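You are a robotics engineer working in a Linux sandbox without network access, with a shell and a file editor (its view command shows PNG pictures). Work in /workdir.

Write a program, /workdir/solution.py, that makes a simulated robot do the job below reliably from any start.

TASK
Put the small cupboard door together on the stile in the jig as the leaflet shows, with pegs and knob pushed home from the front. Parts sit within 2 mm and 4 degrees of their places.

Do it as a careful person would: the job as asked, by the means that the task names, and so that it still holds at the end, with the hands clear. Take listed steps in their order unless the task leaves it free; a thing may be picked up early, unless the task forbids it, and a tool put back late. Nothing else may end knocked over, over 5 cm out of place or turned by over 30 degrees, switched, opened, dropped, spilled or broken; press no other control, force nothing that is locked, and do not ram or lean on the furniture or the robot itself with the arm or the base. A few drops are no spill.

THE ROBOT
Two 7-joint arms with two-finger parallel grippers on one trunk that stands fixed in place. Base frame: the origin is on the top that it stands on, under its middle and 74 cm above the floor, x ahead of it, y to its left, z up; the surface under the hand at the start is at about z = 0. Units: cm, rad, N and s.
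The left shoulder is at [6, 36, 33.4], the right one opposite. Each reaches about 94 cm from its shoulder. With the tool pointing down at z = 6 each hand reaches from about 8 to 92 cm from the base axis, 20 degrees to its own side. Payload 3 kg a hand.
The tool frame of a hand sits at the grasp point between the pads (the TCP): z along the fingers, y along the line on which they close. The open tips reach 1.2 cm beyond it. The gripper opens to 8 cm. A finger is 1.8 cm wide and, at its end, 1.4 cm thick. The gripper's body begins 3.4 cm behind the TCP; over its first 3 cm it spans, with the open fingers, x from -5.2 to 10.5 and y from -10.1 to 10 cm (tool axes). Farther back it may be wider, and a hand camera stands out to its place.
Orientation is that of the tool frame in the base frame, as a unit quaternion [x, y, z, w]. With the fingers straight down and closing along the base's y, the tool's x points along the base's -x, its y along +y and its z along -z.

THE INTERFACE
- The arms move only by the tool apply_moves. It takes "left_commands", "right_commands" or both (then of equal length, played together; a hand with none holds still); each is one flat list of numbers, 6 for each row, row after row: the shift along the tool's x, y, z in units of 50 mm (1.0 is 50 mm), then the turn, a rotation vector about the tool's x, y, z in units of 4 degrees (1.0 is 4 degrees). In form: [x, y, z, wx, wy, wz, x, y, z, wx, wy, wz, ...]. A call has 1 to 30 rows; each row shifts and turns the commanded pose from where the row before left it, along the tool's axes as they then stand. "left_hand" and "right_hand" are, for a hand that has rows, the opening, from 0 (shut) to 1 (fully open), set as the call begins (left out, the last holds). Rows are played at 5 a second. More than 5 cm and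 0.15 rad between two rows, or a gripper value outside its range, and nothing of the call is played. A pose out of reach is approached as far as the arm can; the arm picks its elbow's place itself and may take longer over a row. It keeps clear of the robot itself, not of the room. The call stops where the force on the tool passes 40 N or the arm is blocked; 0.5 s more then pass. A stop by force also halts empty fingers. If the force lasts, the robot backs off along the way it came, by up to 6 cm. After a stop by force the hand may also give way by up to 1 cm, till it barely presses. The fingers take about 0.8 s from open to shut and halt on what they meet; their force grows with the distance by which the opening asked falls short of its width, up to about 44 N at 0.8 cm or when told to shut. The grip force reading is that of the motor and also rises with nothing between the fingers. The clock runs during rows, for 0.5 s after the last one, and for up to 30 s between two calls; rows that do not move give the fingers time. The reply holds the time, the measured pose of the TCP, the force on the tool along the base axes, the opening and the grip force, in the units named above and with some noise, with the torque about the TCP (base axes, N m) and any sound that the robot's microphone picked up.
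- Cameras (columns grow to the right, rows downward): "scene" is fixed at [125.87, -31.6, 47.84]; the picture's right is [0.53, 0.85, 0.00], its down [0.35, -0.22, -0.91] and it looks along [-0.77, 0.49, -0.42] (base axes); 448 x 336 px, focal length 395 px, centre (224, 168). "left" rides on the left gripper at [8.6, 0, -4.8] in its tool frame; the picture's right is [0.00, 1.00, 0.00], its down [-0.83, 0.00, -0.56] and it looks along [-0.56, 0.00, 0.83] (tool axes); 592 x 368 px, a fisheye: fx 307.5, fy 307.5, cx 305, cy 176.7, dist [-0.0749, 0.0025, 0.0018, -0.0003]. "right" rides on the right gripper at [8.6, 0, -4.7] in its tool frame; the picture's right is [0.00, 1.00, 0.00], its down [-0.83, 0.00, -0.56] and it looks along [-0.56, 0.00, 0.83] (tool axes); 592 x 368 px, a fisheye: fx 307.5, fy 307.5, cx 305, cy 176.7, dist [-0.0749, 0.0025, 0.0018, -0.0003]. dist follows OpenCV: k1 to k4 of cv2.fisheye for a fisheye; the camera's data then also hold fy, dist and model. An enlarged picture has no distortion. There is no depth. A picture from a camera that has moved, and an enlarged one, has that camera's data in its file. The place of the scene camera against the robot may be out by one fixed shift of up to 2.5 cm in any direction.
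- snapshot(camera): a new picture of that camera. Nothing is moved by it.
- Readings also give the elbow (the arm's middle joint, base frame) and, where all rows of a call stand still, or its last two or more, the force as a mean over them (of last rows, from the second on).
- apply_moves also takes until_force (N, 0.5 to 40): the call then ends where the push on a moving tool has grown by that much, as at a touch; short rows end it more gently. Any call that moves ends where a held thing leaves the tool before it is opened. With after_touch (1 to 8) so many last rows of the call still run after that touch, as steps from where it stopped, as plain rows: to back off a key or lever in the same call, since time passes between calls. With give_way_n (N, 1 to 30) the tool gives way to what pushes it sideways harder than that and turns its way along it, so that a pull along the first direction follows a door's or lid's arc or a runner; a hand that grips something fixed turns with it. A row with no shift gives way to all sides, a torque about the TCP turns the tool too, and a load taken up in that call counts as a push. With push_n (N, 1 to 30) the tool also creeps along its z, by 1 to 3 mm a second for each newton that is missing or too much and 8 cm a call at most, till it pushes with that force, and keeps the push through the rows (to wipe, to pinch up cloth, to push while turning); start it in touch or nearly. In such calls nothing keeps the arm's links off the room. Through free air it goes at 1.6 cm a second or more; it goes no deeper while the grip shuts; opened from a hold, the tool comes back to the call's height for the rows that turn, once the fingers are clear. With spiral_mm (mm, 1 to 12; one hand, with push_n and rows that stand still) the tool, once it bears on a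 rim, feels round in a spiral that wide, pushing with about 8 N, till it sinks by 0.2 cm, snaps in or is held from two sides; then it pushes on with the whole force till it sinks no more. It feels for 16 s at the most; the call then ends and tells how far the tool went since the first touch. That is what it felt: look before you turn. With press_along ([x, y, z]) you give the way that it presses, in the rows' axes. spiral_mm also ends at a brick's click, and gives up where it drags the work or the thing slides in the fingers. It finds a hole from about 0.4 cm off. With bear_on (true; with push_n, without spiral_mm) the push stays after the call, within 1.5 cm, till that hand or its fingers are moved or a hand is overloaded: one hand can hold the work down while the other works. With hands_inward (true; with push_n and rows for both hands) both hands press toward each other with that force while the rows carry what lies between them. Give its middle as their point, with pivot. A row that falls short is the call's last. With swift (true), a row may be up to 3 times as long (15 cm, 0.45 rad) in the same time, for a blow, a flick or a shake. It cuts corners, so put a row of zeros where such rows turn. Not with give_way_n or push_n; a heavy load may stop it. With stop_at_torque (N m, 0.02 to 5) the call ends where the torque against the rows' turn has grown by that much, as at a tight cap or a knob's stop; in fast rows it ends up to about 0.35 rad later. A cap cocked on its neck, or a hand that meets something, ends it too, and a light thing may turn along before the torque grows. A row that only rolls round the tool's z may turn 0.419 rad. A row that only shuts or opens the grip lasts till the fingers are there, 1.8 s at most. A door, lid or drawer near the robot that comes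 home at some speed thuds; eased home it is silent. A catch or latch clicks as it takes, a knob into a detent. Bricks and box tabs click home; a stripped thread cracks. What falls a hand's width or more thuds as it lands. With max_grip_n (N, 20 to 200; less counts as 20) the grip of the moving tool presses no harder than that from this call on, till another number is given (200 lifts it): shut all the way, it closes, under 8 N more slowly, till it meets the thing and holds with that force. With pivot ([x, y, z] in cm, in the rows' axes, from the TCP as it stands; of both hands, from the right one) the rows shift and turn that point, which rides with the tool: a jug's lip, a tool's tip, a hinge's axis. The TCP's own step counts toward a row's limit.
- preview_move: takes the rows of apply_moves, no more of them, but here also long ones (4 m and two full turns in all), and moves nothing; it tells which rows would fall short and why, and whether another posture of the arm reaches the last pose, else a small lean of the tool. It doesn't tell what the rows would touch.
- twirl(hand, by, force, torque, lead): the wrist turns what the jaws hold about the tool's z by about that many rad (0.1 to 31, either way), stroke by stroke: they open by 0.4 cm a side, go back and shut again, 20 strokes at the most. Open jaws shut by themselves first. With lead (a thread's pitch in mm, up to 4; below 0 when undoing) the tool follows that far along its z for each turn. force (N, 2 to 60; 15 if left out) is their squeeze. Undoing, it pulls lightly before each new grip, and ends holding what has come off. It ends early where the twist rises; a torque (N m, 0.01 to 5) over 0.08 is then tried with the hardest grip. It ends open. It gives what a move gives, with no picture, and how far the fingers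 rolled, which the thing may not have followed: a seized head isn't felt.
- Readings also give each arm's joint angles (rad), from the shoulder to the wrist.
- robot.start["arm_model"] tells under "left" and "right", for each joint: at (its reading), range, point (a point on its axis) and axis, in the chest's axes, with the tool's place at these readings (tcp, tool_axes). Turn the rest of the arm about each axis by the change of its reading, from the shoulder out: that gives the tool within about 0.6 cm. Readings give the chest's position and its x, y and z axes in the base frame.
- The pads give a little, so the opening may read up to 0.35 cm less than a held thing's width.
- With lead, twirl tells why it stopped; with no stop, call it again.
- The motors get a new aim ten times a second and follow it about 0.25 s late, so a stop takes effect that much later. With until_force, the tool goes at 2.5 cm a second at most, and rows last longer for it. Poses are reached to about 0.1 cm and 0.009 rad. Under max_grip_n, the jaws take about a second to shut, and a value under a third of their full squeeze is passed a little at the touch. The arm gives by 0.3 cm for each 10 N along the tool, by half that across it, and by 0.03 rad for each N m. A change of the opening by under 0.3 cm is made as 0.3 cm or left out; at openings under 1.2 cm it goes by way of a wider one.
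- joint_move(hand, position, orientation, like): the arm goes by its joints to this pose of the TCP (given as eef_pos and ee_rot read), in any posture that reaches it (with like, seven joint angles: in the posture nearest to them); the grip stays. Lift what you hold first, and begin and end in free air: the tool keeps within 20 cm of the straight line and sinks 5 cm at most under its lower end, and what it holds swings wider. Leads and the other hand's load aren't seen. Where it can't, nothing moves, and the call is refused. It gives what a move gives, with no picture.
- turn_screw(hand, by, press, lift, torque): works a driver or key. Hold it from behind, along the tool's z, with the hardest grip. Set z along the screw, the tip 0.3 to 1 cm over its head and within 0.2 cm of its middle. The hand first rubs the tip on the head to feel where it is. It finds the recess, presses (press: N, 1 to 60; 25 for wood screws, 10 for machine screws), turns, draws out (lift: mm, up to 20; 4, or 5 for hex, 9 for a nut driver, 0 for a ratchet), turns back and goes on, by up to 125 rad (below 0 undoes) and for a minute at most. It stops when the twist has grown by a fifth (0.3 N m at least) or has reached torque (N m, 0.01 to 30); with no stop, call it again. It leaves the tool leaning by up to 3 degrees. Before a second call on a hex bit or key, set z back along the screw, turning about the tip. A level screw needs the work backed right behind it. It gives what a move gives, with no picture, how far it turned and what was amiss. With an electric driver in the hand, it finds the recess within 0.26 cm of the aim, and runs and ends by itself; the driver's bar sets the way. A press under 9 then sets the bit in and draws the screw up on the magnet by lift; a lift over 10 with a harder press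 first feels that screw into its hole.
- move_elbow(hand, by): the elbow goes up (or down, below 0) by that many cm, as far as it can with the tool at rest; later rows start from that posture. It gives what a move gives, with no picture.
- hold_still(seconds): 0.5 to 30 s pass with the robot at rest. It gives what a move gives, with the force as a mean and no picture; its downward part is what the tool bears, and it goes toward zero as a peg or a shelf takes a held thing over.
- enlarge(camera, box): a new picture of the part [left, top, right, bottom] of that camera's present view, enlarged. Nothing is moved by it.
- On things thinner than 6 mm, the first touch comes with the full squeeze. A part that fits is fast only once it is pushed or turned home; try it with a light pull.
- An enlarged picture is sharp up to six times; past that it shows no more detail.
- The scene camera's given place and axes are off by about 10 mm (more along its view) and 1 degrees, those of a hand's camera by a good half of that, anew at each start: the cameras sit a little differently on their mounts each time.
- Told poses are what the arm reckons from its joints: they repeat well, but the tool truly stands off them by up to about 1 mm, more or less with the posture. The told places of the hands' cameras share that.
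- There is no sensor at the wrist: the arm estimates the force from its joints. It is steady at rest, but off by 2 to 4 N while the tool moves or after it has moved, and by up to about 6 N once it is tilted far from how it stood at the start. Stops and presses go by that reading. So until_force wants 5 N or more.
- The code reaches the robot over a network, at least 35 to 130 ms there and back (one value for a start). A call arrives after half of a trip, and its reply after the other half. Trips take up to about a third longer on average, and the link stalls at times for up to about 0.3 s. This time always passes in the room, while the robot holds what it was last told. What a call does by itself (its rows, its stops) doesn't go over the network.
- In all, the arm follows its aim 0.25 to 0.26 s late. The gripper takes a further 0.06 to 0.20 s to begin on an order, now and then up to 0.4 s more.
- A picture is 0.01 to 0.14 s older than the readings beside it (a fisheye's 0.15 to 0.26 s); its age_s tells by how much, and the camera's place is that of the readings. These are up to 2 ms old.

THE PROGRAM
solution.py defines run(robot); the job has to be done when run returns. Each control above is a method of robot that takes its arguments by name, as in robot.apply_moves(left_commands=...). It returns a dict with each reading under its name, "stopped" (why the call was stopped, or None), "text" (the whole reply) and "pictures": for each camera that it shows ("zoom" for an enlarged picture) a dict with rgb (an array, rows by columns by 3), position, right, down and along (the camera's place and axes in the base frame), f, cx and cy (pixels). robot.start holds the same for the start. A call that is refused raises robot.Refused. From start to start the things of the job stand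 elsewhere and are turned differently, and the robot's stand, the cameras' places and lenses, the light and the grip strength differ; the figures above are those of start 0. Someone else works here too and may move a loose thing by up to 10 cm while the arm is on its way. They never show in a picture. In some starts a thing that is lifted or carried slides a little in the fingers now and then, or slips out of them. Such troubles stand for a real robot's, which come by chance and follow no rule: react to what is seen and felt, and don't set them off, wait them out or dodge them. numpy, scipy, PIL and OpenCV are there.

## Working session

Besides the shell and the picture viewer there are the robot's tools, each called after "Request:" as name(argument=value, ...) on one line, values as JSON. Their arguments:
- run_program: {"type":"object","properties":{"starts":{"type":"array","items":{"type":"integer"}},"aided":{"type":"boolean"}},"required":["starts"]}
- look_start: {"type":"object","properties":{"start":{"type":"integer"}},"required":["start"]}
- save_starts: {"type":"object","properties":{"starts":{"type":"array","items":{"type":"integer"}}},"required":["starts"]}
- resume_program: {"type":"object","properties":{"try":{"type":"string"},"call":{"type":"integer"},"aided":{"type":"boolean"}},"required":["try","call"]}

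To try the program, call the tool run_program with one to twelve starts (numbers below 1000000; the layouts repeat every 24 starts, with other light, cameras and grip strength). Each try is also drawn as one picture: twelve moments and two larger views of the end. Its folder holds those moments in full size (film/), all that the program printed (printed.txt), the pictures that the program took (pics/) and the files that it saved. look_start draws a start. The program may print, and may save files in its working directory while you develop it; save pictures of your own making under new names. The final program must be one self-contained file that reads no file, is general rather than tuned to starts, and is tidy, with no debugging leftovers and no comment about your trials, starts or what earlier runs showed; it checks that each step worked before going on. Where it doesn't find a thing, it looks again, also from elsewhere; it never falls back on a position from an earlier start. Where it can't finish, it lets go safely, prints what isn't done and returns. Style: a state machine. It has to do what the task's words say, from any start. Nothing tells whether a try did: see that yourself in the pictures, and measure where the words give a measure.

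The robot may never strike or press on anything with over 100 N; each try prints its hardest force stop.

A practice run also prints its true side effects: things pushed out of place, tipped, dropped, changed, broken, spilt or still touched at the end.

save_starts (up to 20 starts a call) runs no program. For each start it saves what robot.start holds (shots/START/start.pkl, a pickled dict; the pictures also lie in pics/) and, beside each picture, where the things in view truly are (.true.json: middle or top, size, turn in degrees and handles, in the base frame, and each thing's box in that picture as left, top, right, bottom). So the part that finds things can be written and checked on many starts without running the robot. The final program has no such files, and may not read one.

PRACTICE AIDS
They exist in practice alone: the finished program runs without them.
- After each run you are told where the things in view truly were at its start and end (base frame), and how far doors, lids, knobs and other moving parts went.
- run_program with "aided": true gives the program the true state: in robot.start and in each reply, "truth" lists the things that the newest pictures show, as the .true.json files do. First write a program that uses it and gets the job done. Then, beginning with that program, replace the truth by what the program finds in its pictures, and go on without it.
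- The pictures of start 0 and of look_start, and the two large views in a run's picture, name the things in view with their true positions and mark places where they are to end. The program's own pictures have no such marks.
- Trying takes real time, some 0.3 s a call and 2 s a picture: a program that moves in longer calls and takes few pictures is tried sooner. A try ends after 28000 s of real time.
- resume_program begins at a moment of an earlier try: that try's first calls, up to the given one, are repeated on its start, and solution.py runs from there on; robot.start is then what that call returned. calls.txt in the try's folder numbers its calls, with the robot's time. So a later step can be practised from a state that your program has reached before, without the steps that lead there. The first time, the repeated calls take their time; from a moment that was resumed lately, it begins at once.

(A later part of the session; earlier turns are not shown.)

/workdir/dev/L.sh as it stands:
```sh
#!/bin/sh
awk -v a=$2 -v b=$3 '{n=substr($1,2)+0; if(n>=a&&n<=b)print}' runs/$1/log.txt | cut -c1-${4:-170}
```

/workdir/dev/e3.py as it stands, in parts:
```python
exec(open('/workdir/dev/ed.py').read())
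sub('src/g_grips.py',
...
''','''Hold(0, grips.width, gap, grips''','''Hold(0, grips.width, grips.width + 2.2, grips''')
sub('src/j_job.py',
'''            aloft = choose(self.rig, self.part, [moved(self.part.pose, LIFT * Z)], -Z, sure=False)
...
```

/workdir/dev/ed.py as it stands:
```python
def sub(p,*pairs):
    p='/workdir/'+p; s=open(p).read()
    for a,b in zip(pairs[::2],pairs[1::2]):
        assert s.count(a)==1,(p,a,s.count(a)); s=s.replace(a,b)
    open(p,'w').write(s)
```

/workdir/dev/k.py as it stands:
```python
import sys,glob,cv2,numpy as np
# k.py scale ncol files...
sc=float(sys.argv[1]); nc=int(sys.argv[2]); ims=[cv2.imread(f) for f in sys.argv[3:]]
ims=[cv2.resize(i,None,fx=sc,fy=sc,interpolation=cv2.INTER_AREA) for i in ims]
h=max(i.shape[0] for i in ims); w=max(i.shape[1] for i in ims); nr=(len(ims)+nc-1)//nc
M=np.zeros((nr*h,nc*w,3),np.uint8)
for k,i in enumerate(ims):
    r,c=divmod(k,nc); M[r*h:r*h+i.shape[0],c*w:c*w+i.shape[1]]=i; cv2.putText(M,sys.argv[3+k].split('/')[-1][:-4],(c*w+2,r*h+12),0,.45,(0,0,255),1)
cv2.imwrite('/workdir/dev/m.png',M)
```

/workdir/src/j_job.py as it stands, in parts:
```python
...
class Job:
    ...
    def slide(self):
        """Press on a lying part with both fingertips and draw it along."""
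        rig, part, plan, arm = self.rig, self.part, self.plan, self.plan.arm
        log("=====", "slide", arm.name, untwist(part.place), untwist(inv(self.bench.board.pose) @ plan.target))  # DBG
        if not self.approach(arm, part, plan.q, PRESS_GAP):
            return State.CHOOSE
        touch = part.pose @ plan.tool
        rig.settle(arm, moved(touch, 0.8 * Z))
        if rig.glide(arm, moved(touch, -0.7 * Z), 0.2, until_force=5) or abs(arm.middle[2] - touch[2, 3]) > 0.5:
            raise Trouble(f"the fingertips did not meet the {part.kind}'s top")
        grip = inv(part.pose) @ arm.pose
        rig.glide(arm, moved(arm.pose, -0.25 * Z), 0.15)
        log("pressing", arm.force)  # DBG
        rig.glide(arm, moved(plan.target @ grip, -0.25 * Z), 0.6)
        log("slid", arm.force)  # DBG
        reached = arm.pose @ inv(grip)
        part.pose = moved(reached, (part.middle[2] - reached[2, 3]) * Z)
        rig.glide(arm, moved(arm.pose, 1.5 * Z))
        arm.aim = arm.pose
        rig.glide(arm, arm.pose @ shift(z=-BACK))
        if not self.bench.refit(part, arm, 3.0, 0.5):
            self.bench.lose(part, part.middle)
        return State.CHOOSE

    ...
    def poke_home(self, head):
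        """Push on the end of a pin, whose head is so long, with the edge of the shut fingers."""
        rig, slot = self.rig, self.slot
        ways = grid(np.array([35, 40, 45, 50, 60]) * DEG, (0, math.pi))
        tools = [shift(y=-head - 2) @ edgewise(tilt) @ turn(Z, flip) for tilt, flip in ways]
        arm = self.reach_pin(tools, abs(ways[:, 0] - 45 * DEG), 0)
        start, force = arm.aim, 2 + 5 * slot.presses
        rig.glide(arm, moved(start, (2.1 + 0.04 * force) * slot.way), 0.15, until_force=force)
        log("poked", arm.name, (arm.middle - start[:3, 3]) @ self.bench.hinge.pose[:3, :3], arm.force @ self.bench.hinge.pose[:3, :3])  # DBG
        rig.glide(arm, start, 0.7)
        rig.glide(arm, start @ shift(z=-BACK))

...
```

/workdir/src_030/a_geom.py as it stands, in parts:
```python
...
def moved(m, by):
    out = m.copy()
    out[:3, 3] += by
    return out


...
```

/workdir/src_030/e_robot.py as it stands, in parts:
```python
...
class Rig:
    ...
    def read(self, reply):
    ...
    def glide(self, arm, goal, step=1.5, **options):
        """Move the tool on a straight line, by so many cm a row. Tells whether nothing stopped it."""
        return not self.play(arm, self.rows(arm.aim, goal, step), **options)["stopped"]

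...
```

View /workdir/dev/m.png

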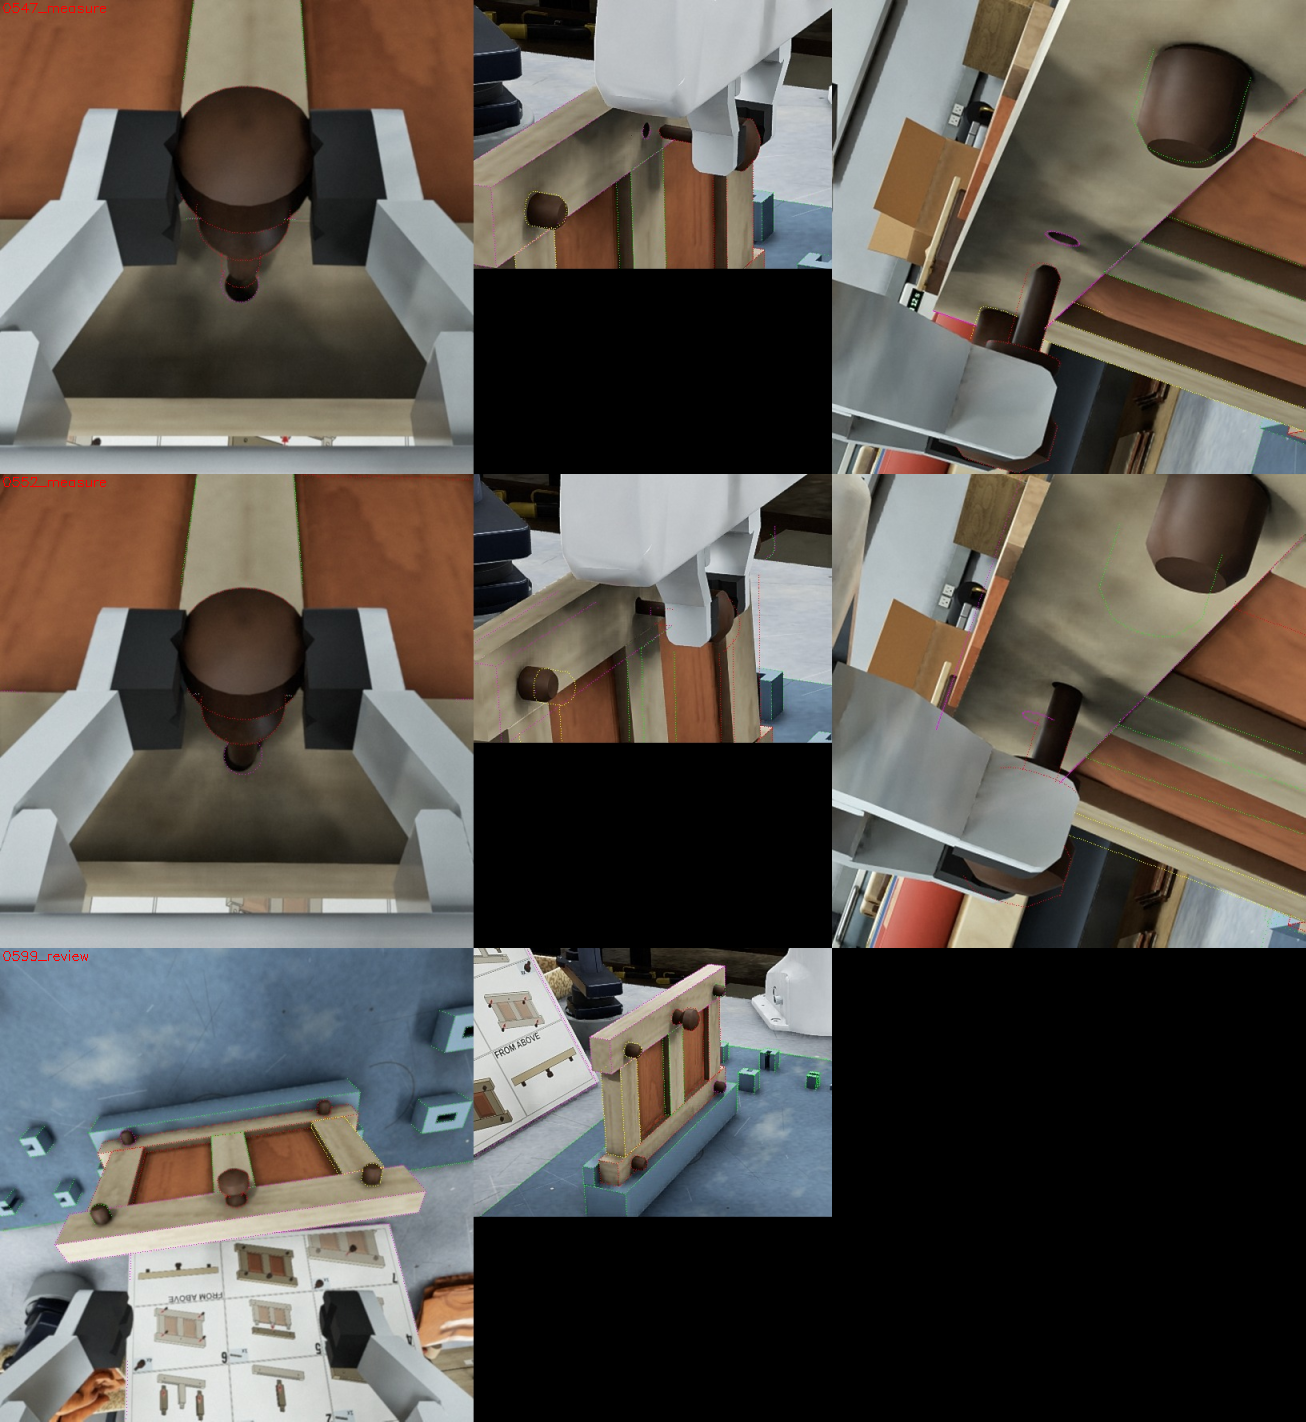

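```bash
cd /workdir && export OMP_NUM_THREADS=1 && cat > dev/t53.py <<'EOF'
import pickle,sys
f=open('runs/032_start49/rec.pkl','rb'); n=-1; last=None
while True:
    try: nm,kw,r=pickle.load(f)
    except EOFError: break
    n+=1
    if not isinstance(r,str) and r.get('truth'):
        for t in r['truth']:
            if 'peg' in t['name'] and t['centre'][2]>15 and t['centre'][0]<45:
                s=str({k:v for k,v in t.items() if k not in('box','name')})
                if s!=last: print(n,s)
                last=s
EOF
python3 dev/t53.py; python3 dev/k.py 1.3 1 runs/032_start49/k/0521_verify.jpg
```

```text
482 {'centre': [40.9, 8.3, 18.5], 'size': [1.3, 1.3, 3.1], 'yaw': 135.0, 'tilt': 90, 'foot_top_z': [17.6, 19.3]}
484 {'centre': [40.3, 7.7, 21.0], 'size': [1.3, 1.3, 3.1], 'yaw': 135.0, 'tilt': 90, 'foot_top_z': [20.1, 21.8]}
485 {'centre': [40.3, 7.7, 20.9], 'size': [1.3, 1.3, 3.1], 'yaw': 135.0, 'tilt': 90, 'foot_top_z': [20.1, 21.8]}
490 {'centre': [38.8, 6.2, 17.9], 'size': [1.3, 1.3, 3.1], 'yaw': 136.0, 'tilt': 91, 'foot_top_z': [17.0, 18.7]}
491 {'centre': [38.7, 6.1, 17.8], 'size': [1.3, 1.3, 3.1], 'yaw': 136.0, 'tilt': 91, 'foot_top_z': [17.0, 18.7]}
493 {'centre': [38.7, 6.1, 17.8], 'size': [1.3, 1.3, 3.1], 'yaw': 136.0, 'tilt': 91, 'foot_top_z': [16.9, 18.7]}
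494 {'centre': [38.6, 5.9, 18.0], 'size': [1.3, 1.3, 3.1], 'yaw': 137.0, 'tilt': 91, 'foot_top_z': [17.1, 18.8]}
495 {'centre': [37.6, 4.9, 17.9], 'size': [1.3, 1.3, 3.1], 'yaw': 137.0, 'tilt': 91, 'foot_top_z': [17.1, 18.8]}
499 {'centre': [37.0, 4.4, 17.9], 'size': [1.3, 1.3, 3.1], 'yaw': 137.0, 'tilt': 91, 'foot_top_z': [17.0, 18.8]}
500 {'centre': [37.0, 4.4, 17.9], 'size': [1.3, 1.3, 3.1], 'yaw': 147.0, 'tilt': 93, 'foot_top_z': [17.0, 18.7]}
513 {'centre': [36.9, 4.3, 17.9], 'size': [1.3, 1.3, 3.1], 'yaw': 134.0, 'tilt': 90, 'foot_top_z': [17.2, 18.7]}
514 {'centre': [36.9, 4.3, 17.9], 'size': [1.3, 1.3, 3.1], 'yaw': 134.0, 'tilt': 90, 'foot_top_z': [17.1, 18.7]}
515 {'centre': [37.0, 4.3, 17.9], 'size': [1.3, 1.3, 3.1], 'yaw': 145.0, 'tilt': 93, 'foot_top_z': [17.0, 18.7]}
549 {'centre': [36.4, 3.7, 17.9], 'size': [1.3, 1.3, 3.1], 'yaw': 132.0, 'tilt': 89, 'foot_top_z': [17.1, 18.8]}
553 {'centre': [36.7, 4.0, 17.9], 'size': [1.3, 1.3, 3.1], 'yaw': 138.0, 'tilt': 91, 'foot_top_z': [17.1, 18.7]}
554 {'centre': [37.0, 4.3, 17.9], 'size': [1.3, 1.3, 3.1], 'yaw': 145.0, 'tilt': 93, 'foot_top_z': [17.0, 18.7]}
573 {'centre': [37.0, 4.3, 17.9], 'size': [1.3, 1.3, 3.1], 'yaw': 144.0, 'tilt': 93, 'foot_top_z': [17.0, 18.8]}
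574 {'centre': [37.0, 4.3, 17.9], 'size': [1.3, 1.3, 3.1], 'yaw': 145.0, 'tilt': 93, 'foot_top_z': [17.0, 18.7]}
586 {'centre': [37.1, 4.4, 17.9], 'size': [1.3, 1.3, 3.1], 'yaw': 147.0, 'tilt': 93, 'foot_top_z': [17.0, 18.8]}
588 {'centre': [37.0, 4.3, 17.9], 'size': [1.3, 1.3, 3.1], 'yaw': 145.0, 'tilt': 93, 'foot_top_z': [17.0, 18.7]}
```

View /workdir/dev/m.png

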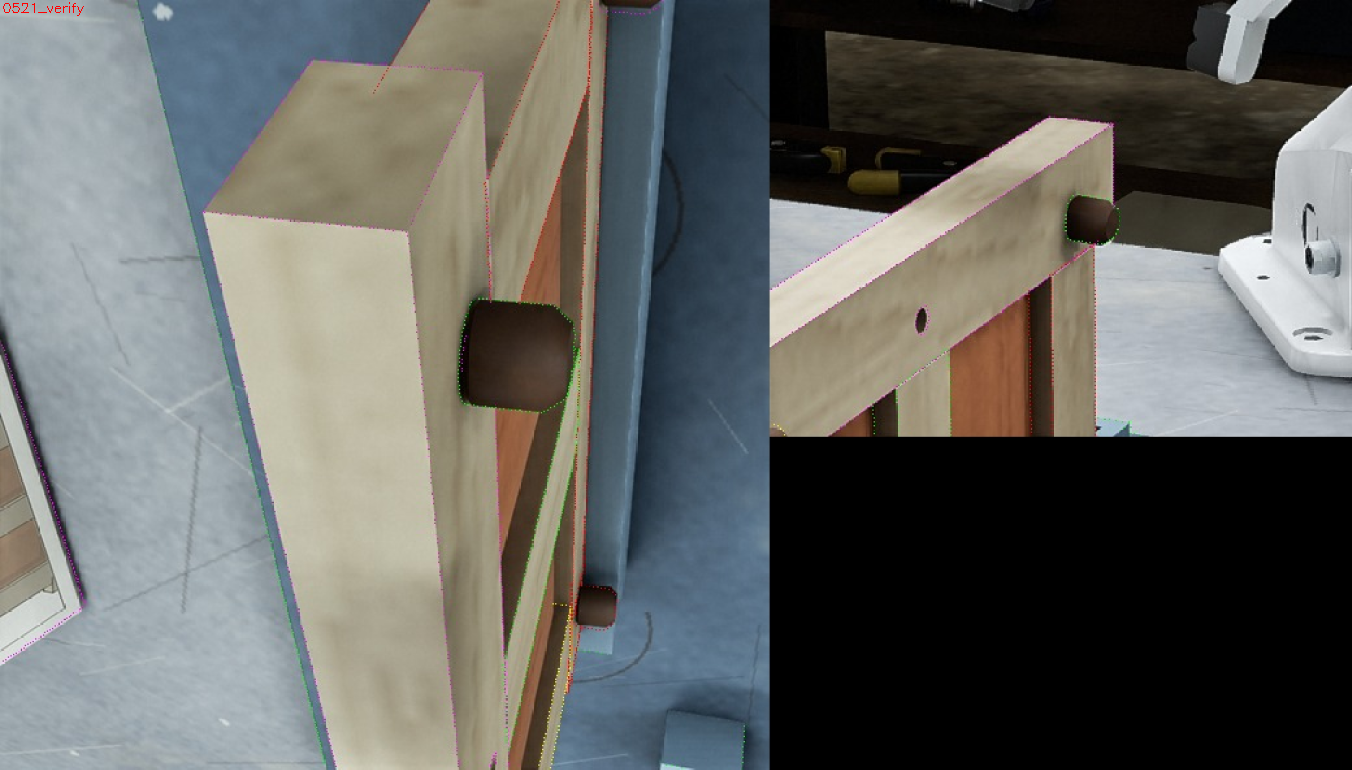

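```bash
cd /workdir && export OMP_NUM_THREADS=1 && cat dev/t37.py | head -20; python3 dev/t37.py 032_start3 96 101 2>&1 | cut -c1-700; dev/L.sh 032_start3 112 125 | cut -c1-200; python3 dev/k.py 0.8 1 runs/032_start3/k/0095_refit.jpg runs/032_start3/k/0103_refit.jpg
```

```text
exec(open('/workdir/dev/lib.py').read())
d='/workdir/runs/'+sys.argv[1]; a,b=int(sys.argv[2]),int(sys.argv[3])
for n,(name,kw,r) in enumerate(records(d)):
    if a<=n<=b and name!='enlarge':
        h='left' if 'left_commands' in kw or kw.get('hand')=='left' else 'right'
        print(n,name,{k:(len(v)//6 if 'commands' in k else np.round(v,2) if k!='hand' else v) for k,v in kw.items() if k not in('like','orientation')})
        if isinstance(r,str): print('   ',r); continue
        print('    t',r['time'],h,r[h+'_eef_pos'],'F',r[h+'_wrist_force'],'gap',r[h+'_finger_gap'],r[h+'_gripper_force'],'q',np.round(r[h+'_joint angles'],2),(r['stopped'] or '')[:400])
    if n>b: break
96 apply_moves {'left_commands': 5}
    t 185.6 left [41.25, -6.25, 5.76] F [-0.2, -0.4, 1.2] gap 3.63 0.1 q [ 0.76  0.49  0.1   2.2  -0.11  0.45 -1.37] 
97 apply_moves {'until_force': np.int64(5), 'left_commands': 8}
    t 187.7 left [41.27, -6.18, 4.69] F [0.7, -1.1, 1.2] gap 3.63 0.1 q [ 0.76  0.52  0.1   2.2  -0.12  0.43 -1.37] stopped in row 8 (left hand): the force on the tool changed by as much as was asked; the commanded pose now lies on the row's line, as far along as the tool got
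98 apply_moves {'left_commands': 2}
    t 188.7 left [41.28, -6.19, 4.69] F [0.0, -0.1, 5.2] gap 3.66 0.5 q [ 0.76  0.52  0.1   2.2  -0.12  0.43 -1.37] 
99 apply_moves {'left_commands': 21}
    t 190.2 left [42.51, -7.59, 4.68] F [-0.2, -0.5, 1.1] gap 3.63 0.0 q [ 0.74  0.55  0.12  2.13 -0.14  0.47 -1.44] stopped in row 5 (left hand): the force on the tool passed its limit at 40 N (the readings are from after the stop); the commanded pose is now the measured one
100 apply_moves {'left_commands': 1}
    t 191.0 left [42.53, -7.62, 6.2] F [-0.1, -1.5, -0.1] gap 3.63 0.0 q [ 0.74  0.52  0.13  2.13 -0.13  0.5  -1.44] 
101 apply_moves {'left_commands': 5}
    t 192.5 left [42.53, -7.57, 13.19] F [0.3, -1.2, -0.2] gap 3.63 0.1 q [ 0.7   0.36  0.17  2.15 -0.1   0.63 -1.47] 
[112 t215] aim? left [-0.007  0.021 -0.24  -0.003  0.001  0.   ]
[112 t215] pressing [-0.7  0.9  5.3]
[113 t220] aim? left [-0.014  0.148 -0.294 -0.003  0.004 -0.003]
[113 t220] slid [-1.6  1.6  7. ]
[117 t222]   align 0.92 0.86>0.86 [-0.004 -0.026  0.107] 
[117 t222] seek rail 0.67 0.9 [-0.235  0.321 -0.026 -0.     0.005  0.   ]
[118 t222] track 0.82 0.84 [-0.017 -0.018 -0.001]
[118 t222] ===== middle rail left 0.7 True x [-0.    -1.     0.001] z [ 0.    -0.001 -1.   ] at [-0.003  5.024 15.923]
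[124 t236]   align 0.94 0.89>0.89 [0.025 0.09  0.063] 
[124 t236] seek rail 0.9 [-0.     0.016 -0.052 -0.004 -0.001 -0.011]
```

View /workdir/dev/m.png

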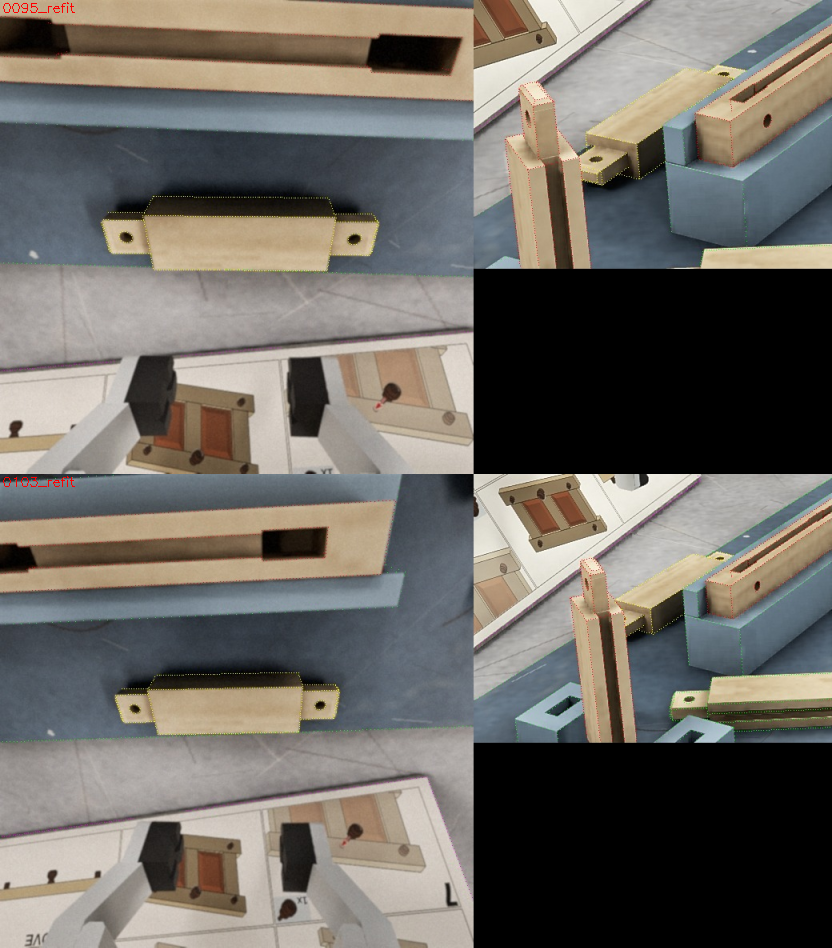

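```bash
cd /workdir && python3 - <<'EOF'
exec(open('dev/ed.py').read())
sub('src/j_job.py', """        rig.glide(arm, moved(plan.target @ grip, -0.25 * Z), 0.6)
""", """        rig.glide(arm, moved(plan.target @ grip, -0.25 * Z), 0.5, until_force=16)
""")
EOF
dev/L.sh 032_start4 466 545 | grep -v "seek\|align" | cut -c1-160; dev/L.sh 032_start3 418 495 | grep -v "seek\|align" | cut -c1-160
```

```text
[466 t745] out peg 0.014 0.93 0.74 0.45 0.27 0.27 0.25 0.27 0.12
[467 t745] track 0.8 0.85 [ 0.008  0.015 -0.001]
[467 t745] ===== peg left 2.0 True x [ 0.    -0.766 -0.643] z [ 0.001  0.643 -0.766] at [9.989 2.225 6.533]
[476 t762] shut 1.19 1.3 [-0.6 -2.   0.8] 27.2
[480 t768] no helper 38
[482 t768] measure peg 1.0 door 0.94 hand [-0.105 -0.043 -0.016 -0.012  0.014 -0.016] 0
[485 t771] measure peg 1.0 door 0.81 hand [-0.04  -0.037  0.011 -0.018  0.001 -0.025] 2
[487 t774] pushed 10 left 0.821 [-0.704  0.433 -0.497] [-0.056  0.     0.037]
[489 t774] measure peg 0.82 door 0.9 hand [-0.767 -0.032  0.261 -0.025 -0.145 -0.027] 0
[489 t774] entered 0.24 0.5 0.139
[491 t779] --- PRESS
[492 t779] track 0.81 0.85 [ 0.002  0.013 -0.   ]
[500 t789] poked left [0.024 0.824 0.03 ] [-0.563  1.978  0.905]
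[503 t792] track 0.83 0.85 [0.    0.043 0.001]
[508 t798] out peg 1.12 0.37 0.44 0.44 0.55 0.93 0.9 0.42 0.3
[508 t798] --- PRESS
[509 t798] track 0.81 0.85 [-0.001  0.03   0.001]
[517 t815] poked left [-0.001  1.234  0.139] [0.068 1.202 0.002]
[520 t818] track 0.84 0.85 [-0.     0.05   0.001]
[524 t821] out peg 0.581 0.46 0.52 0.94 0.93 0.53 0.22 0.35 0.26
[524 t821] --- PRESS
[525 t821] track 0.81 0.85 [0.01  0.021 0.   ]
[533 t836] poked left [0.008 1.936 0.2  ] [ -0.041 -15.341  -1.635]
[536 t839] track 0.84 0.85 [0.015 0.098 0.003]
[540 t842] out peg 0.012 0.93 0.66 0.5 0.24 0.26 0.27 0.22 0.21
[541 t842] track 0.81 0.85 [ 0.001 -0.015 -0.001]
[541 t842] ===== peg left 1.3 True x [-0. -1. -0.] z [ 0.001  0.    -1.   ] at [-10.017   2.786  18.681]
[418 t650] out peg 0.009 0.91 0.69 0.36 0.31 0.2 0.19 0.25 0.11
[419 t650] track 0.86 0.84 [-0.026  0.013  0.   ]
[419 t650] ===== peg left 2.2 True x [ 0.    -0.767 -0.642] z [ 0.     0.642 -0.767] at [9.999 2.253 6.519]
[428 t668] shut 1.17 1.3 [-0.1 -0.6  1.4] 23.3
[432 t675] no helper 39
[434 t675] measure peg 0.92 door 0.87 hand [-0.114 -0.052 -0.005  0.004  0.012  0.004] 0
[437 t679] measure peg 1.0 door 0.86 hand [-0.24  -0.017  0.1    0.006  0.044  0.005] 2
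[439 t682] pushed 10 left 0.822 [-2.751  0.939  0.599] [ 0.022 -0.    -0.007]
[441 t682] measure peg 0.85 door 0.86 hand [-0.272 -0.001  0.052  0.007  0.071  0.007] 0
[441 t682] entered 0.8 0.03 0.028
[442 t685] pushed 10 left 0.456 [-1.84   0.137  0.696] [ 0.023  0.    -0.033]
[444 t688] --- PRESS
[445 t688] track 0.82 0.84 [-0.032  0.004  0.   ]
[453 t698] poked left [-0.089  1.487  0.175] [-1.916  0.497  2.294]
[456 t701] track 0.81 0.84 [-0.033  0.001  0.   ]
[461 t707] out peg 0.784 0.32 0.33 0.44 0.87 0.87 0.3 0.3 0.3
[461 t707] --- PRESS
[462 t707] track 0.81 0.84 [-0.027  0.008  0.   ]
[470 t723] poked left [-0.002  1.857  0.166] [-1.285 -1.857  3.485]
[473 t726] track 0.83 0.84 [-0.036  0.01   0.001]
[477 t728] out peg 0.283 0.59 0.89 0.69 0.35 0.23 0.29 0.33 0.23
[477 t728] --- PRESS
[478 t728] track 0.83 0.84 [-0.029 -0.007 -0.   ]
[486 t742] poked left [-0.062  2.103  0.114] [ -1.484 -12.434  -0.417]
[487 t743] aim? left [-0.111  0.003 -0.144 -0.002 -0.001 -0.004]
[488 t745] aim? left [-0.092  0.057 -0.118 -0.002 -0.001 -0.004]
[489 t745] track 0.84 0.84 [-0.031  0.01   0.001]
[493 t748] out peg 0.009 0.89 0.85 0.47 0.24 0.33 0.31 0.22 0.2
[494 t748] track 0.84 0.84 [-0.029 -0.011 -0.   ]
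[494 t748] ===== peg right 1.5 True x [-0.    -1.     0.001] z [ 0.    -0.001 -1.   ] at [-10.004   2.828  18.672]
```

```bash
cd /workdir && python3 - <<'EOF'
exec(open('dev/ed.py').read())
sub('src/j_job.py', "start, force = arm.aim, 2 + 5 * slot.presses", "start, force = arm.aim, 1 + 7 * slot.presses")
EOF
dev/build.sh; rm -rf src_032; cp -r src src_032; du -sh runs; df -h /workdir | tail -1
```

```text
2803 solution.py
15G	runs
/dev/vda        252G   17G   65G  21% /
```

Request:
run_program(starts=[56,57,59,60,62,63,64,66,67,70,71,72], aided=true)

```text
start 56: the program ran to its end; ended at 856 s after 594 calls; force stops 0; side effects: none; picture: runs/033_start56/film.png
truly, at the start (base frame, cm): knob stile middle [51.3, 4.6, 3.0], turned 135.0 degrees; end rail middle [59.0, -24.4, 2.4], turned -140.0 degrees; middle rail middle [41.0, -19.0, 2.4], turned 17.0 degrees; end rail middle [70.8, -10.6, 2.4], turned -118.0 degrees; cherry door panel middle [23.0, 11.7, 6.5], turned 135.0 degrees; cherry door panel middle [17.7, 6.4, 6.5], turned 135.0 degrees; walnut peg middle [38.3, 17.8, 3.2], turned 135.0 degrees; walnut peg middle [35.1, 21.0, 3.2], turned 135.0 degrees; walnut peg middle [31.9, 24.1, 3.2], turned 135.0 degrees; walnut peg middle [28.7, 27.3, 3.2], turned 135.0 degrees; walnut door knob middle [29.2, 17.8, 3.2], turned 135.0 degrees; hinge stile middle [40.0, -6.7, 6.0], turned 135.0 degrees; door board middle [43.5, -3.2, 3.6], turned 135.0 degrees; cupboard door leaflet middle [20.2, -21.9, 13.3], turned 136.0 degrees
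truly, at the end (base frame, cm): knob stile middle [40.0, -6.8, 18.2], turned 135.0 degrees; end rail middle [32.9, 0.3, 12.1], turned -45.0 degrees; middle rail middle [40.0, -6.7, 12.1], turned -45.0 degrees; end rail middle [47.0, -13.8, 12.1], turned 135.0 degrees; cherry door panel middle [36.4, -3.2, 12.1], turned 135.0 degrees; cherry door panel middle [43.5, -10.2, 12.1], turned 135.0 degrees; walnut peg middle [47.6, -13.3, 6.3], turned 135.0 degrees; walnut peg middle [33.4, 0.8, 6.3], turned 136.0 degrees; walnut peg middle [47.6, -13.3, 17.9], turned 136.0 degrees; walnut peg middle [33.4, 0.8, 17.9], turned 135.0 degrees; walnut door knob middle [40.9, -5.9, 17.9], turned 136.0 degrees
The door is together.
real 1654 cpu 192

start 57: the program ran to its end; ended at 924 s after 575 calls; force stops 0; side effects: none; picture: runs/033_start57/film.png
truly, at the start (base frame, cm): knob stile middle [54.8, 8.1, 3.0], turned 135.0 degrees; end rail middle [49.9, -23.5, 2.4], turned 9.0 degrees; middle rail middle [40.9, -11.7, 2.4], turned 43.0 degrees; end rail middle [72.0, -21.2, 2.4], turned -75.0 degrees; cherry door panel middle [26.5, 15.2, 6.5], turned 135.0 degrees; cherry door panel middle [21.2, 9.9, 6.5], turned 135.0 degrees; walnut peg middle [41.8, 21.3, 3.2], turned 135.0 degrees; walnut peg middle [38.6, 24.5, 3.2], turned 135.0 degrees; walnut peg middle [35.5, 27.7, 3.2], turned 135.0 degrees; walnut peg middle [32.3, 30.9, 3.2], turned 135.0 degrees; walnut door knob middle [32.7, 21.4, 3.2], turned 135.0 degrees; hinge stile middle [43.5, -3.2, 6.0], turned 135.0 degrees; door board middle [47.0, 0.3, 3.6], turned 135.0 degrees; cupboard door leaflet middle [26.9, -29.9, 13.3], turned 137.0 degrees
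truly, at the end (base frame, cm): knob stile middle [43.5, -3.2, 18.2], turned 135.0 degrees; end rail middle [50.6, -10.3, 12.1], turned 135.0 degrees; middle rail middle [43.5, -3.2, 12.1], turned 135.0 degrees; end rail middle [36.4, 3.9, 12.1], turned -45.0 degrees; cherry door panel middle [47.1, -6.8, 12.1], turned 135.0 degrees; cherry door panel middle [40.0, 0.3, 12.1], turned -45.0 degrees; walnut peg middle [51.1, -9.8, 6.3], turned 136.0 degrees; walnut peg middle [36.9, 4.4, 6.3], turned 136.0 degrees; walnut peg middle [51.1, -9.8, 17.9], turned 135.0 degrees; walnut peg middle [36.9, 4.3, 17.9], turned 136.0 degrees; walnut door knob middle [44.4, -2.3, 17.9], turned 136.0 degrees; cupboard door leaflet middle [26.9, -29.9, 13.3], turned 137.0 degrees
The door is together.
real 1747 cpu 228

start 59: the program ran to its end; ended at 1024 s after 657 calls; force stops 2, the hardest at 40 N; side effects: none; picture: runs/033_start59/film.png
truly, at the start (base frame, cm): knob stile middle [61.9, 29.3, 3.0], turned 135.0 degrees; end rail middle [47.7, 12.2, 2.4], turned -125.0 degrees; middle rail middle [74.5, 9.9, 8.3], turned 167.0 degrees; end rail middle [68.4, 16.9, 2.4], turned 55.0 degrees; cherry door panel middle [33.6, 36.4, 6.5], turned 135.0 degrees; cherry door panel middle [28.3, 31.1, 6.5], turned 135.0 degrees; walnut peg middle [48.9, 42.5, 3.2], turned 135.0 degrees; walnut peg middle [45.7, 45.7, 3.2], turned 135.0 degrees; walnut peg middle [42.5, 48.9, 3.2], turned 135.0 degrees; walnut peg middle [39.4, 52.1, 3.2], turned 135.0 degrees; walnut door knob middle [39.8, 42.6, 3.2], turned 135.0 degrees; hinge stile middle [50.6, 18.0, 6.0], turned 135.0 degrees; door board middle [54.1, 21.6, 3.6], turned 135.0 degrees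; cupboard door leaflet middle [26.7, 1.9, 13.3], turned 129.0 degrees
truly, at the end (base frame, cm): knob stile middle [50.6, 18.0, 18.2], turned 135.0 degrees; end rail middle [57.7, 11.0, 12.1], turned 135.0 degrees; middle rail middle [50.6, 18.0, 12.1], turned 135.0 degrees; end rail middle [43.5, 25.1, 12.1], turned -45.0 degrees; cherry door panel middle [54.1, 14.5, 12.1], turned 135.0 degrees; cherry door panel middle [47.1, 21.5, 12.1], turned 135.0 degrees; walnut peg middle [58.1, 11.4, 17.9], turned 138.0 degrees; walnut peg middle [44.0, 25.6, 17.9], turned 138.0 degrees; walnut peg middle [58.2, 11.4, 6.3], turned 136.0 degrees; walnut peg middle [44.0, 25.6, 6.3], turned 136.0 degrees; walnut door knob middle [51.5, 18.9, 17.8], turned 138.0 degrees; folded orange t-shirt middle [44.4, -51.8, 3.1], turned -44.0 degrees
The door is together.
real 1890 cpu 270

start 60: the program ran to its end; ended at 1045 s after 666 calls; force stops 0; side effects: none; picture: runs/033_start60/film.png
truly, at the start (base frame, cm): knob stile middle [54.8, 15.2, 3.0], turned 135.0 degrees; end rail middle [70.2, 3.5, 2.4], turned 95.0 degrees; middle rail middle [72.8, -2.3, 5.0], turned 151.0 degrees; end rail middle [55.9, -20.7, 2.4], turned 79.0 degrees; cherry door panel middle [26.5, 22.3, 6.5], turned 135.0 degrees; cherry door panel middle [21.2, 17.0, 6.5], turned 135.0 degrees; walnut peg middle [41.8, 28.4, 3.2], turned 135.0 degrees; walnut peg middle [38.7, 31.6, 3.2], turned 135.0 degrees; walnut peg middle [35.5, 34.7, 3.2], turned 135.0 degrees; walnut peg middle [32.3, 37.9, 3.2], turned 135.0 degrees; walnut door knob middle [32.7, 28.5, 3.2], turned 135.0 degrees; hinge stile middle [43.5, 3.9, 6.0], turned 135.0 degrees; door board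 middle [47.0, 7.4, 3.6], turned 135.0 degrees; cupboard door leaflet middle [24.7, -24.8, 13.3], turned 126.0 degrees
truly, at the end (base frame, cm): knob stile middle [43.4, 3.9, 18.2], turned 135.0 degrees; end rail middle [36.4, 10.9, 12.1], turned -45.0 degrees; middle rail middle [43.4, 3.9, 12.1], turned -45.0 degrees; end rail middle [50.5, -3.2, 12.1], turned 135.0 degrees; cherry door panel middle [46.9, 0.4, 12.1], turned 135.0 degrees; cherry door panel middle [39.9, 7.4, 12.1], turned 135.0 degrees; walnut peg middle [51.0, -2.7, 17.9], turned 135.0 degrees; walnut peg middle [51.0, -2.7, 6.3], turned 136.0 degrees; walnut peg middle [36.9, 11.4, 6.3], turned 136.0 degrees; walnut peg middle [36.8, 11.4, 17.9], turned 138.0 degrees; walnut door knob middle [44.3, 4.7, 17.8], turned 136.0 degrees
The door is together.
real 1891 cpu 225

start 62: the program ran to its end; ended at 836 s after 570 calls; force stops 0; side effects: none; picture: runs/033_start62/film.png
truly, at the start (base frame, cm): knob stile middle [54.8, 15.2, 3.0], turned 135.0 degrees; end rail middle [66.3, 12.1, 2.4], turned 31.0 degrees; middle rail middle [52.7, -18.5, 2.4], turned -121.0 degrees; end rail middle [33.8, -2.3, 2.4], turned -121.0 degrees; cherry door panel middle [26.5, 22.3, 6.5], turned 135.0 degrees; cherry door panel middle [21.2, 17.0, 6.5], turned 135.0 degrees; walnut peg middle [41.8, 28.4, 3.2], turned 135.0 degrees; walnut peg middle [38.7, 31.6, 3.2], turned 135.0 degrees; walnut peg middle [35.5, 34.7, 3.2], turned 135.0 degrees; walnut peg middle [32.3, 37.9, 3.2], turned 135.0 degrees; walnut door knob middle [32.7, 28.5, 3.2], turned 135.0 degrees; hinge stile middle [43.5, 3.9, 6.0], turned 135.0 degrees; door board middle [47.0, 7.4, 3.6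], turned 135.0 degrees
truly, at the end (base frame, cm): knob stile middle [43.4, 3.8, 18.2], turned 135.0 degrees; end rail middle [50.5, -3.2, 12.1], turned 135.0 degrees; middle rail middle [43.4, 3.9, 12.1], turned -45.0 degrees; end rail middle [36.4, 11.0, 12.1], turned -45.0 degrees; cherry door panel middle [47.0, 0.3, 12.1], turned 135.0 degrees; cherry door panel middle [39.9, 7.5, 12.1], turned 135.0 degrees; walnut peg middle [36.9, 11.4, 6.3], turned 136.0 degrees; walnut peg middle [51.0, -2.8, 17.9], turned 136.0 degrees; walnut peg middle [51.0, -2.7, 6.3], turned 136.0 degrees; walnut peg middle [36.9, 11.4, 17.9], turned 136.0 degrees; walnut door knob middle [44.4, 4.7, 17.8], turned 136.0 degrees
The door is together.
real 1613 cpu 207

start 63: the program ran to its end; ended at 942 s after 618 calls; force stops 0; side effects: none; picture: runs/033_start63/film.png
truly, at the start (base frame, cm): knob stile middle [54.8, 15.2, 3.0], turned 135.0 degrees; end rail middle [60.0, -6.4, 2.4], turned -174.0 degrees; middle rail middle [80.9, -6.8, 2.4], turned 47.0 degrees; end rail middle [49.5, -16.3, 2.4], turned -171.0 degrees; cherry door panel middle [26.5, 22.3, 6.5], turned 135.0 degrees; cherry door panel middle [21.2, 17.0, 6.5], turned 135.0 degrees; walnut peg middle [41.8, 28.4, 3.2], turned 135.0 degrees; walnut peg middle [38.7, 31.6, 3.2], turned 135.0 degrees; walnut peg middle [35.5, 34.7, 3.2], turned 135.0 degrees; walnut peg middle [32.3, 37.9, 3.2], turned 135.0 degrees; walnut door knob middle [32.7, 28.5, 3.2], turned 135.0 degrees; hinge stile middle [43.5, 3.9, 6.0], turned 135.0 degrees; door board middle [47.0, 7.4, 3.6], turned 135.0 degrees
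truly, at the end (base frame, cm): knob stile middle [43.3, 3.8, 18.2], turned 135.0 degrees; end rail middle [36.2, 10.8, 12.1], turned -45.0 degrees; middle rail middle [43.3, 3.8, 12.1], turned 135.0 degrees; end rail middle [50.4, -3.3, 12.1], turned 135.0 degrees; cherry door panel middle [46.9, 0.3, 12.1], turned 135.0 degrees; cherry door panel middle [39.8, 7.3, 12.1], turned 135.0 degrees; walnut peg middle [36.7, 11.3, 6.3], turned 136.0 degrees; walnut peg middle [50.9, -2.7, 6.3], turned 136.0 degrees; walnut peg middle [38.5, 13.1, 3.0], turned 150.0 degrees; walnut peg middle [50.9, -2.8, 17.9], turned 138.0 degrees; walnut door knob middle [32.4, 28.4, 3.2], turned 140.0 degrees
Not done: peg, knob (no hand can get at the peg)
real 1763 cpu 222

start 64: the program ran to its end; ended at 843 s after 559 calls; force stops 0; side effects: none; picture: runs/033_start64/film.png
truly, at the start (base frame, cm): knob stile middle [54.8, 15.2, 3.0], turned 135.0 degrees; end rail middle [49.0, -14.5, 2.4], turned 75.0 degrees; middle rail middle [78.1, -10.5, 8.3], turned 158.0 degrees; end rail middle [62.7, -18.4, 2.4], turned 131.0 degrees; cherry door panel middle [26.5, 22.3, 6.5], turned 135.0 degrees; cherry door panel middle [21.2, 17.0, 6.5], turned 135.0 degrees; walnut peg middle [41.8, 28.4, 3.2], turned 135.0 degrees; walnut peg middle [38.6, 31.6, 3.2], turned 135.0 degrees; walnut peg middle [35.5, 34.8, 3.2], turned 135.0 degrees; walnut peg middle [32.3, 37.9, 3.2], turned 135.0 degrees; walnut door knob middle [32.7, 28.5, 3.2], turned 135.0 degrees; hinge stile middle [43.5, 3.9, 6.0], turned 135.0 degrees; door board middle [47.0, 7.4, 3.6], turned 135.0 degrees
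truly, at the end (base frame, cm): knob stile middle [43.5, 3.8, 18.2], turned 135.0 degrees; end rail middle [36.4, 10.9, 12.1], turned -45.0 degrees; middle rail middle [43.5, 3.8, 12.1], turned 135.0 degrees; end rail middle [50.5, -3.2, 12.1], turned 135.0 degrees; cherry door panel middle [47.0, 0.3, 12.1], turned 135.0 degrees; cherry door panel middle [39.9, 7.4, 12.1], turned 135.0 degrees; walnut peg middle [51.1, -2.8, 17.9], turned 136.0 degrees; walnut peg middle [36.9, 11.4, 6.3], turned 134.0 degrees; walnut peg middle [51.1, -2.8, 6.3], turned 134.0 degrees; walnut peg middle [36.9, 11.4, 17.9], turned 138.0 degrees; walnut door knob middle [44.4, 4.7, 17.9], turned 135.0 degrees
The door is together.
real 1610 cpu 174

start 66: the program ran to its end; ended at 987 s after 634 calls; force stops 0; side effects: none; picture: runs/033_start66/film.png
truly, at the start (base frame, cm): knob stile middle [58.3, 11.7, 3.0], turned 135.0 degrees; end rail middle [63.5, 1.0, 2.4], turned 42.0 degrees; middle rail middle [68.7, -24.0, 2.4], turned 123.0 degrees; end rail middle [64.5, 13.1, 2.4], turned -125.0 degrees; cherry door panel middle [30.1, 18.7, 6.5], turned 135.0 degrees; cherry door panel middle [24.7, 13.4, 6.5], turned 135.0 degrees; walnut peg middle [45.4, 24.9, 3.2], turned 135.0 degrees; walnut peg middle [42.2, 28.0, 3.2], turned 135.0 degrees; walnut peg middle [39.0, 31.2, 3.2], turned 135.0 degrees; walnut peg middle [35.8, 34.4, 3.2], turned 135.0 degrees; walnut door knob middle [36.2, 24.9, 3.2], turned 135.0 degrees; hinge stile middle [47.0, 0.4, 6.0], turned 135.0 degrees; door board middle [50.6, 3.9, 3.6], turned 135.0 degrees; cupboard door leaflet middle [22.6, -16.1, 13.3], turned 136.0 degrees
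truly, at the end (base frame, cm): knob stile middle [47.0, 0.3, 18.2], turned 135.0 degrees; end rail middle [39.9, 7.4, 12.1], turned -45.0 degrees; middle rail middle [47.0, 0.3, 12.1], turned 135.0 degrees; end rail middle [54.1, -6.8, 12.1], turned 135.0 degrees; cherry door panel middle [43.4, 3.9, 12.1], turned 135.0 degrees; cherry door panel middle [50.6, -3.3, 12.1], turned 135.0 degrees; walnut peg middle [54.6, -6.3, 17.9], turned 138.0 degrees; walnut peg middle [54.6, -6.3, 6.3], turned 136.0 degrees; walnut peg middle [40.4, 7.8, 17.9], turned 136.0 degrees; walnut peg middle [40.5, 7.8, 6.3], turned 136.0 degrees; walnut door knob middle [47.9, 1.2, 17.8], turned 136.0 degrees
The door is together.
real 1841 cpu 215

start 67: the program ran to its end; ended at 885 s after 575 calls; force stops 0; side effects: none; picture: runs/033_start67/film.png
truly, at the start (base frame, cm): knob stile middle [54.8, 8.1, 3.0], turned 135.0 degrees; end rail middle [63.8, -12.0, 2.4], turned -52.0 degrees; middle rail middle [76.9, -14.6, 2.4], turned -16.0 degrees; end rail middle [62.1, -26.8, 2.4], turned 149.0 degrees; cherry door panel middle [26.5, 15.2, 6.5], turned 135.0 degrees; cherry door panel middle [21.2, 9.9, 6.5], turned 135.0 degrees; walnut peg middle [41.8, 21.3, 3.2], turned 135.0 degrees; walnut peg middle [38.6, 24.5, 3.2], turned 135.0 degrees; walnut peg middle [35.5, 27.7, 3.2], turned 135.0 degrees; walnut peg middle [32.3, 30.9, 3.2], turned 135.0 degrees; walnut door knob middle [32.7, 21.4, 3.2], turned 135.0 degrees; hinge stile middle [43.5, -3.2, 6.0], turned 135.0 degrees; door board middle [47.0, 0.4, 3.6], turned 135.0 degrees
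truly, at the end (base frame, cm): knob stile middle [43.5, -3.1, 18.2], turned 135.0 degrees; end rail middle [36.4, 3.9, 12.1], turned -45.0 degrees; middle rail middle [43.5, -3.1, 12.1], turned -45.0 degrees; end rail middle [50.6, -10.2, 12.1], turned 135.0 degrees; cherry door panel middle [47.0, -6.7, 12.1], turned 135.0 degrees; cherry door panel middle [40.0, 0.4, 12.1], turned 135.0 degrees; walnut peg middle [51.0, -9.7, 6.3], turned 136.0 degrees; walnut peg middle [36.9, 4.4, 6.3], turned 136.0 degrees; walnut peg middle [51.0, -9.8, 17.9], turned 134.0 degrees; walnut peg middle [36.9, 4.4, 17.9], turned 135.0 degrees; walnut door knob middle [44.4, -2.2, 17.8], turned 136.0 degrees
The door is together.
real 1739 cpu 203

start 70: the program ran to its end; ended at 907 s after 569 calls; force stops 1, the hardest at 40 N; side effects: none; picture: runs/033_start70/film.png
truly, at the start (base frame, cm): knob stile middle [54.8, 8.1, 3.0], turned 135.0 degrees; end rail middle [70.7, -25.2, 2.4], turned 49.0 degrees; middle rail middle [62.6, -7.1, 2.4], turned -84.0 degrees; end rail middle [59.9, 9.4, 2.4], turned -132.0 degrees; cherry door panel middle [26.5, 15.2, 6.5], turned 135.0 degrees; cherry door panel middle [21.2, 9.9, 6.5], turned 135.0 degrees; walnut peg middle [41.8, 21.3, 3.2], turned 135.0 degrees; walnut peg middle [38.6, 24.5, 3.2], turned 135.0 degrees; walnut peg middle [35.5, 27.7, 3.2], turned 135.0 degrees; walnut peg middle [32.3, 30.9, 3.2], turned 135.0 degrees; walnut door knob middle [32.7, 21.4, 3.2], turned 135.0 degrees; hinge stile middle [43.5, -3.2, 6.0], turned 135.0 degrees; door board middle [47.0, 0.3, 3.6], turned 135.0 degrees; cupboard door leaflet middle [23.1, -22.3, 13.3], turned 144.0 degrees
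truly, at the end (base frame, cm): knob stile middle [43.5, -3.2, 18.2], turned 135.0 degrees; end rail middle [36.4, 3.9, 12.1], turned -45.0 degrees; middle rail middle [43.5, -3.2, 12.1], turned -45.0 degrees; end rail middle [50.6, -10.3, 12.1], turned 135.0 degrees; cherry door panel middle [47.0, -6.7, 12.1], turned 135.0 degrees; cherry door panel middle [39.9, 0.4, 12.1], turned 135.0 degrees; walnut peg middle [51.1, -9.8, 6.3], turned 136.0 degrees; walnut peg middle [36.9, 4.4, 6.3], turned 136.0 degrees; walnut peg middle [51.1, -9.7, 17.9], turned 136.0 degrees; walnut peg middle [36.9, 4.4, 17.9], turned 138.0 degrees; walnut door knob middle [44.4, -2.3, 17.9], turned 136.0 degrees
The door is together.
real 1806 cpu 214

start 71: the program ran to its end; ended at 833 s after 551 calls; force stops 0; side effects: none; picture: runs/033_start71/film.png
truly, at the start (base frame, cm): knob stile middle [54.8, 15.2, 3.0], turned 135.0 degrees; end rail middle [71.4, 1.6, 2.4], turned -118.0 degrees; middle rail middle [64.9, -16.4, 2.4], turned -147.0 degrees; end rail middle [57.3, -2.6, 2.4], turned -14.0 degrees; cherry door panel middle [26.5, 22.3, 6.5], turned 135.0 degrees; cherry door panel middle [21.2, 17.0, 6.5], turned 135.0 degrees; walnut peg middle [41.8, 28.4, 3.2], turned 135.0 degrees; walnut peg middle [38.7, 31.6, 3.2], turned 135.0 degrees; walnut peg middle [35.5, 34.7, 3.2], turned 135.0 degrees; walnut peg middle [32.3, 37.9, 3.2], turned 135.0 degrees; walnut door knob middle [32.7, 28.5, 3.2], turned 135.0 degrees; hinge stile middle [43.5, 3.9, 6.0], turned 135.0 degrees; door board middle [47.0, 7.4, 3.6], turned 135.0 degrees
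truly, at the end (base frame, cm): knob stile middle [43.5, 3.9, 18.2], turned 135.0 degrees; end rail middle [36.4, 10.9, 12.1], turned -45.0 degrees; middle rail middle [43.5, 3.9, 12.1], turned 135.0 degrees; end rail middle [50.6, -3.2, 12.1], turned 135.0 degrees; cherry door panel middle [47.1, 0.3, 12.1], turned 135.0 degrees; cherry door panel middle [40.0, 7.4, 12.1], turned 135.0 degrees; walnut peg middle [51.1, -2.7, 17.9], turned 136.0 degrees; walnut peg middle [51.1, -2.7, 6.3], turned 136.0 degrees; walnut peg middle [36.9, 11.4, 6.3], turned 136.0 degrees; walnut peg middle [36.9, 11.4, 17.9], turned 138.0 degrees; walnut door knob middle [44.4, 4.7, 17.8], turned 136.0 degrees
The door is together.
real 1576 cpu 176

start 72: the program ran to its end; ended at 973 s after 633 calls; force stops 0; side effects: none; picture: runs/033_start72/film.png
truly, at the start (base frame, cm): knob stile middle [58.3, 11.7, 3.0], turned 135.0 degrees; end rail middle [83.5, -5.2, 2.4], turned -178.0 degrees; middle rail middle [78.7, -0.8, 8.3], turned -57.0 degrees; end rail middle [49.4, -10.2, 2.4], turned -151.0 degrees; cherry door panel middle [30.1, 18.7, 6.5], turned 135.0 degrees; cherry door panel middle [24.7, 13.4, 6.5], turned 135.0 degrees; walnut peg middle [45.4, 24.9, 3.2], turned 135.0 degrees; walnut peg middle [42.2, 28.0, 3.2], turned 135.0 degrees; walnut peg middle [39.0, 31.2, 3.2], turned 135.0 degrees; walnut peg middle [35.8, 34.4, 3.2], turned 135.0 degrees; walnut door knob middle [36.2, 24.9, 3.2], turned 135.0 degrees; hinge stile middle [47.0, 0.4, 6.0], turned 135.0 degrees; door board middle [50.6, 3.9, 3.6], turned 135.0 degrees; cupboard door leaflet middle [27.8, -17.7, 13.3], turned 127.0 degrees
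truly, at the end (base frame, cm): knob stile middle [47.1, 0.4, 18.2], turned 135.0 degrees; end rail middle [40.0, 7.4, 12.1], turned -45.0 degrees; middle rail middle [47.1, 0.3, 12.1], turned -45.0 degrees; end rail middle [54.2, -6.7, 12.1], turned 135.0 degrees; cherry door panel middle [50.6, -3.2, 12.1], turned 135.0 degrees; cherry door panel middle [43.6, 3.9, 12.1], turned 135.0 degrees; walnut peg middle [54.6, -6.2, 17.9], turned 139.0 degrees; walnut peg middle [40.5, 7.9, 6.3], turned 136.0 degrees; walnut peg middle [54.6, -6.3, 6.3], turned 136.0 degrees; walnut peg middle [40.5, 7.9, 17.9], turned 136.0 degrees; walnut door knob middle [48.0, 1.3, 17.9], turned 137.0 degrees
The door is together.
real 1884 cpu 260
```

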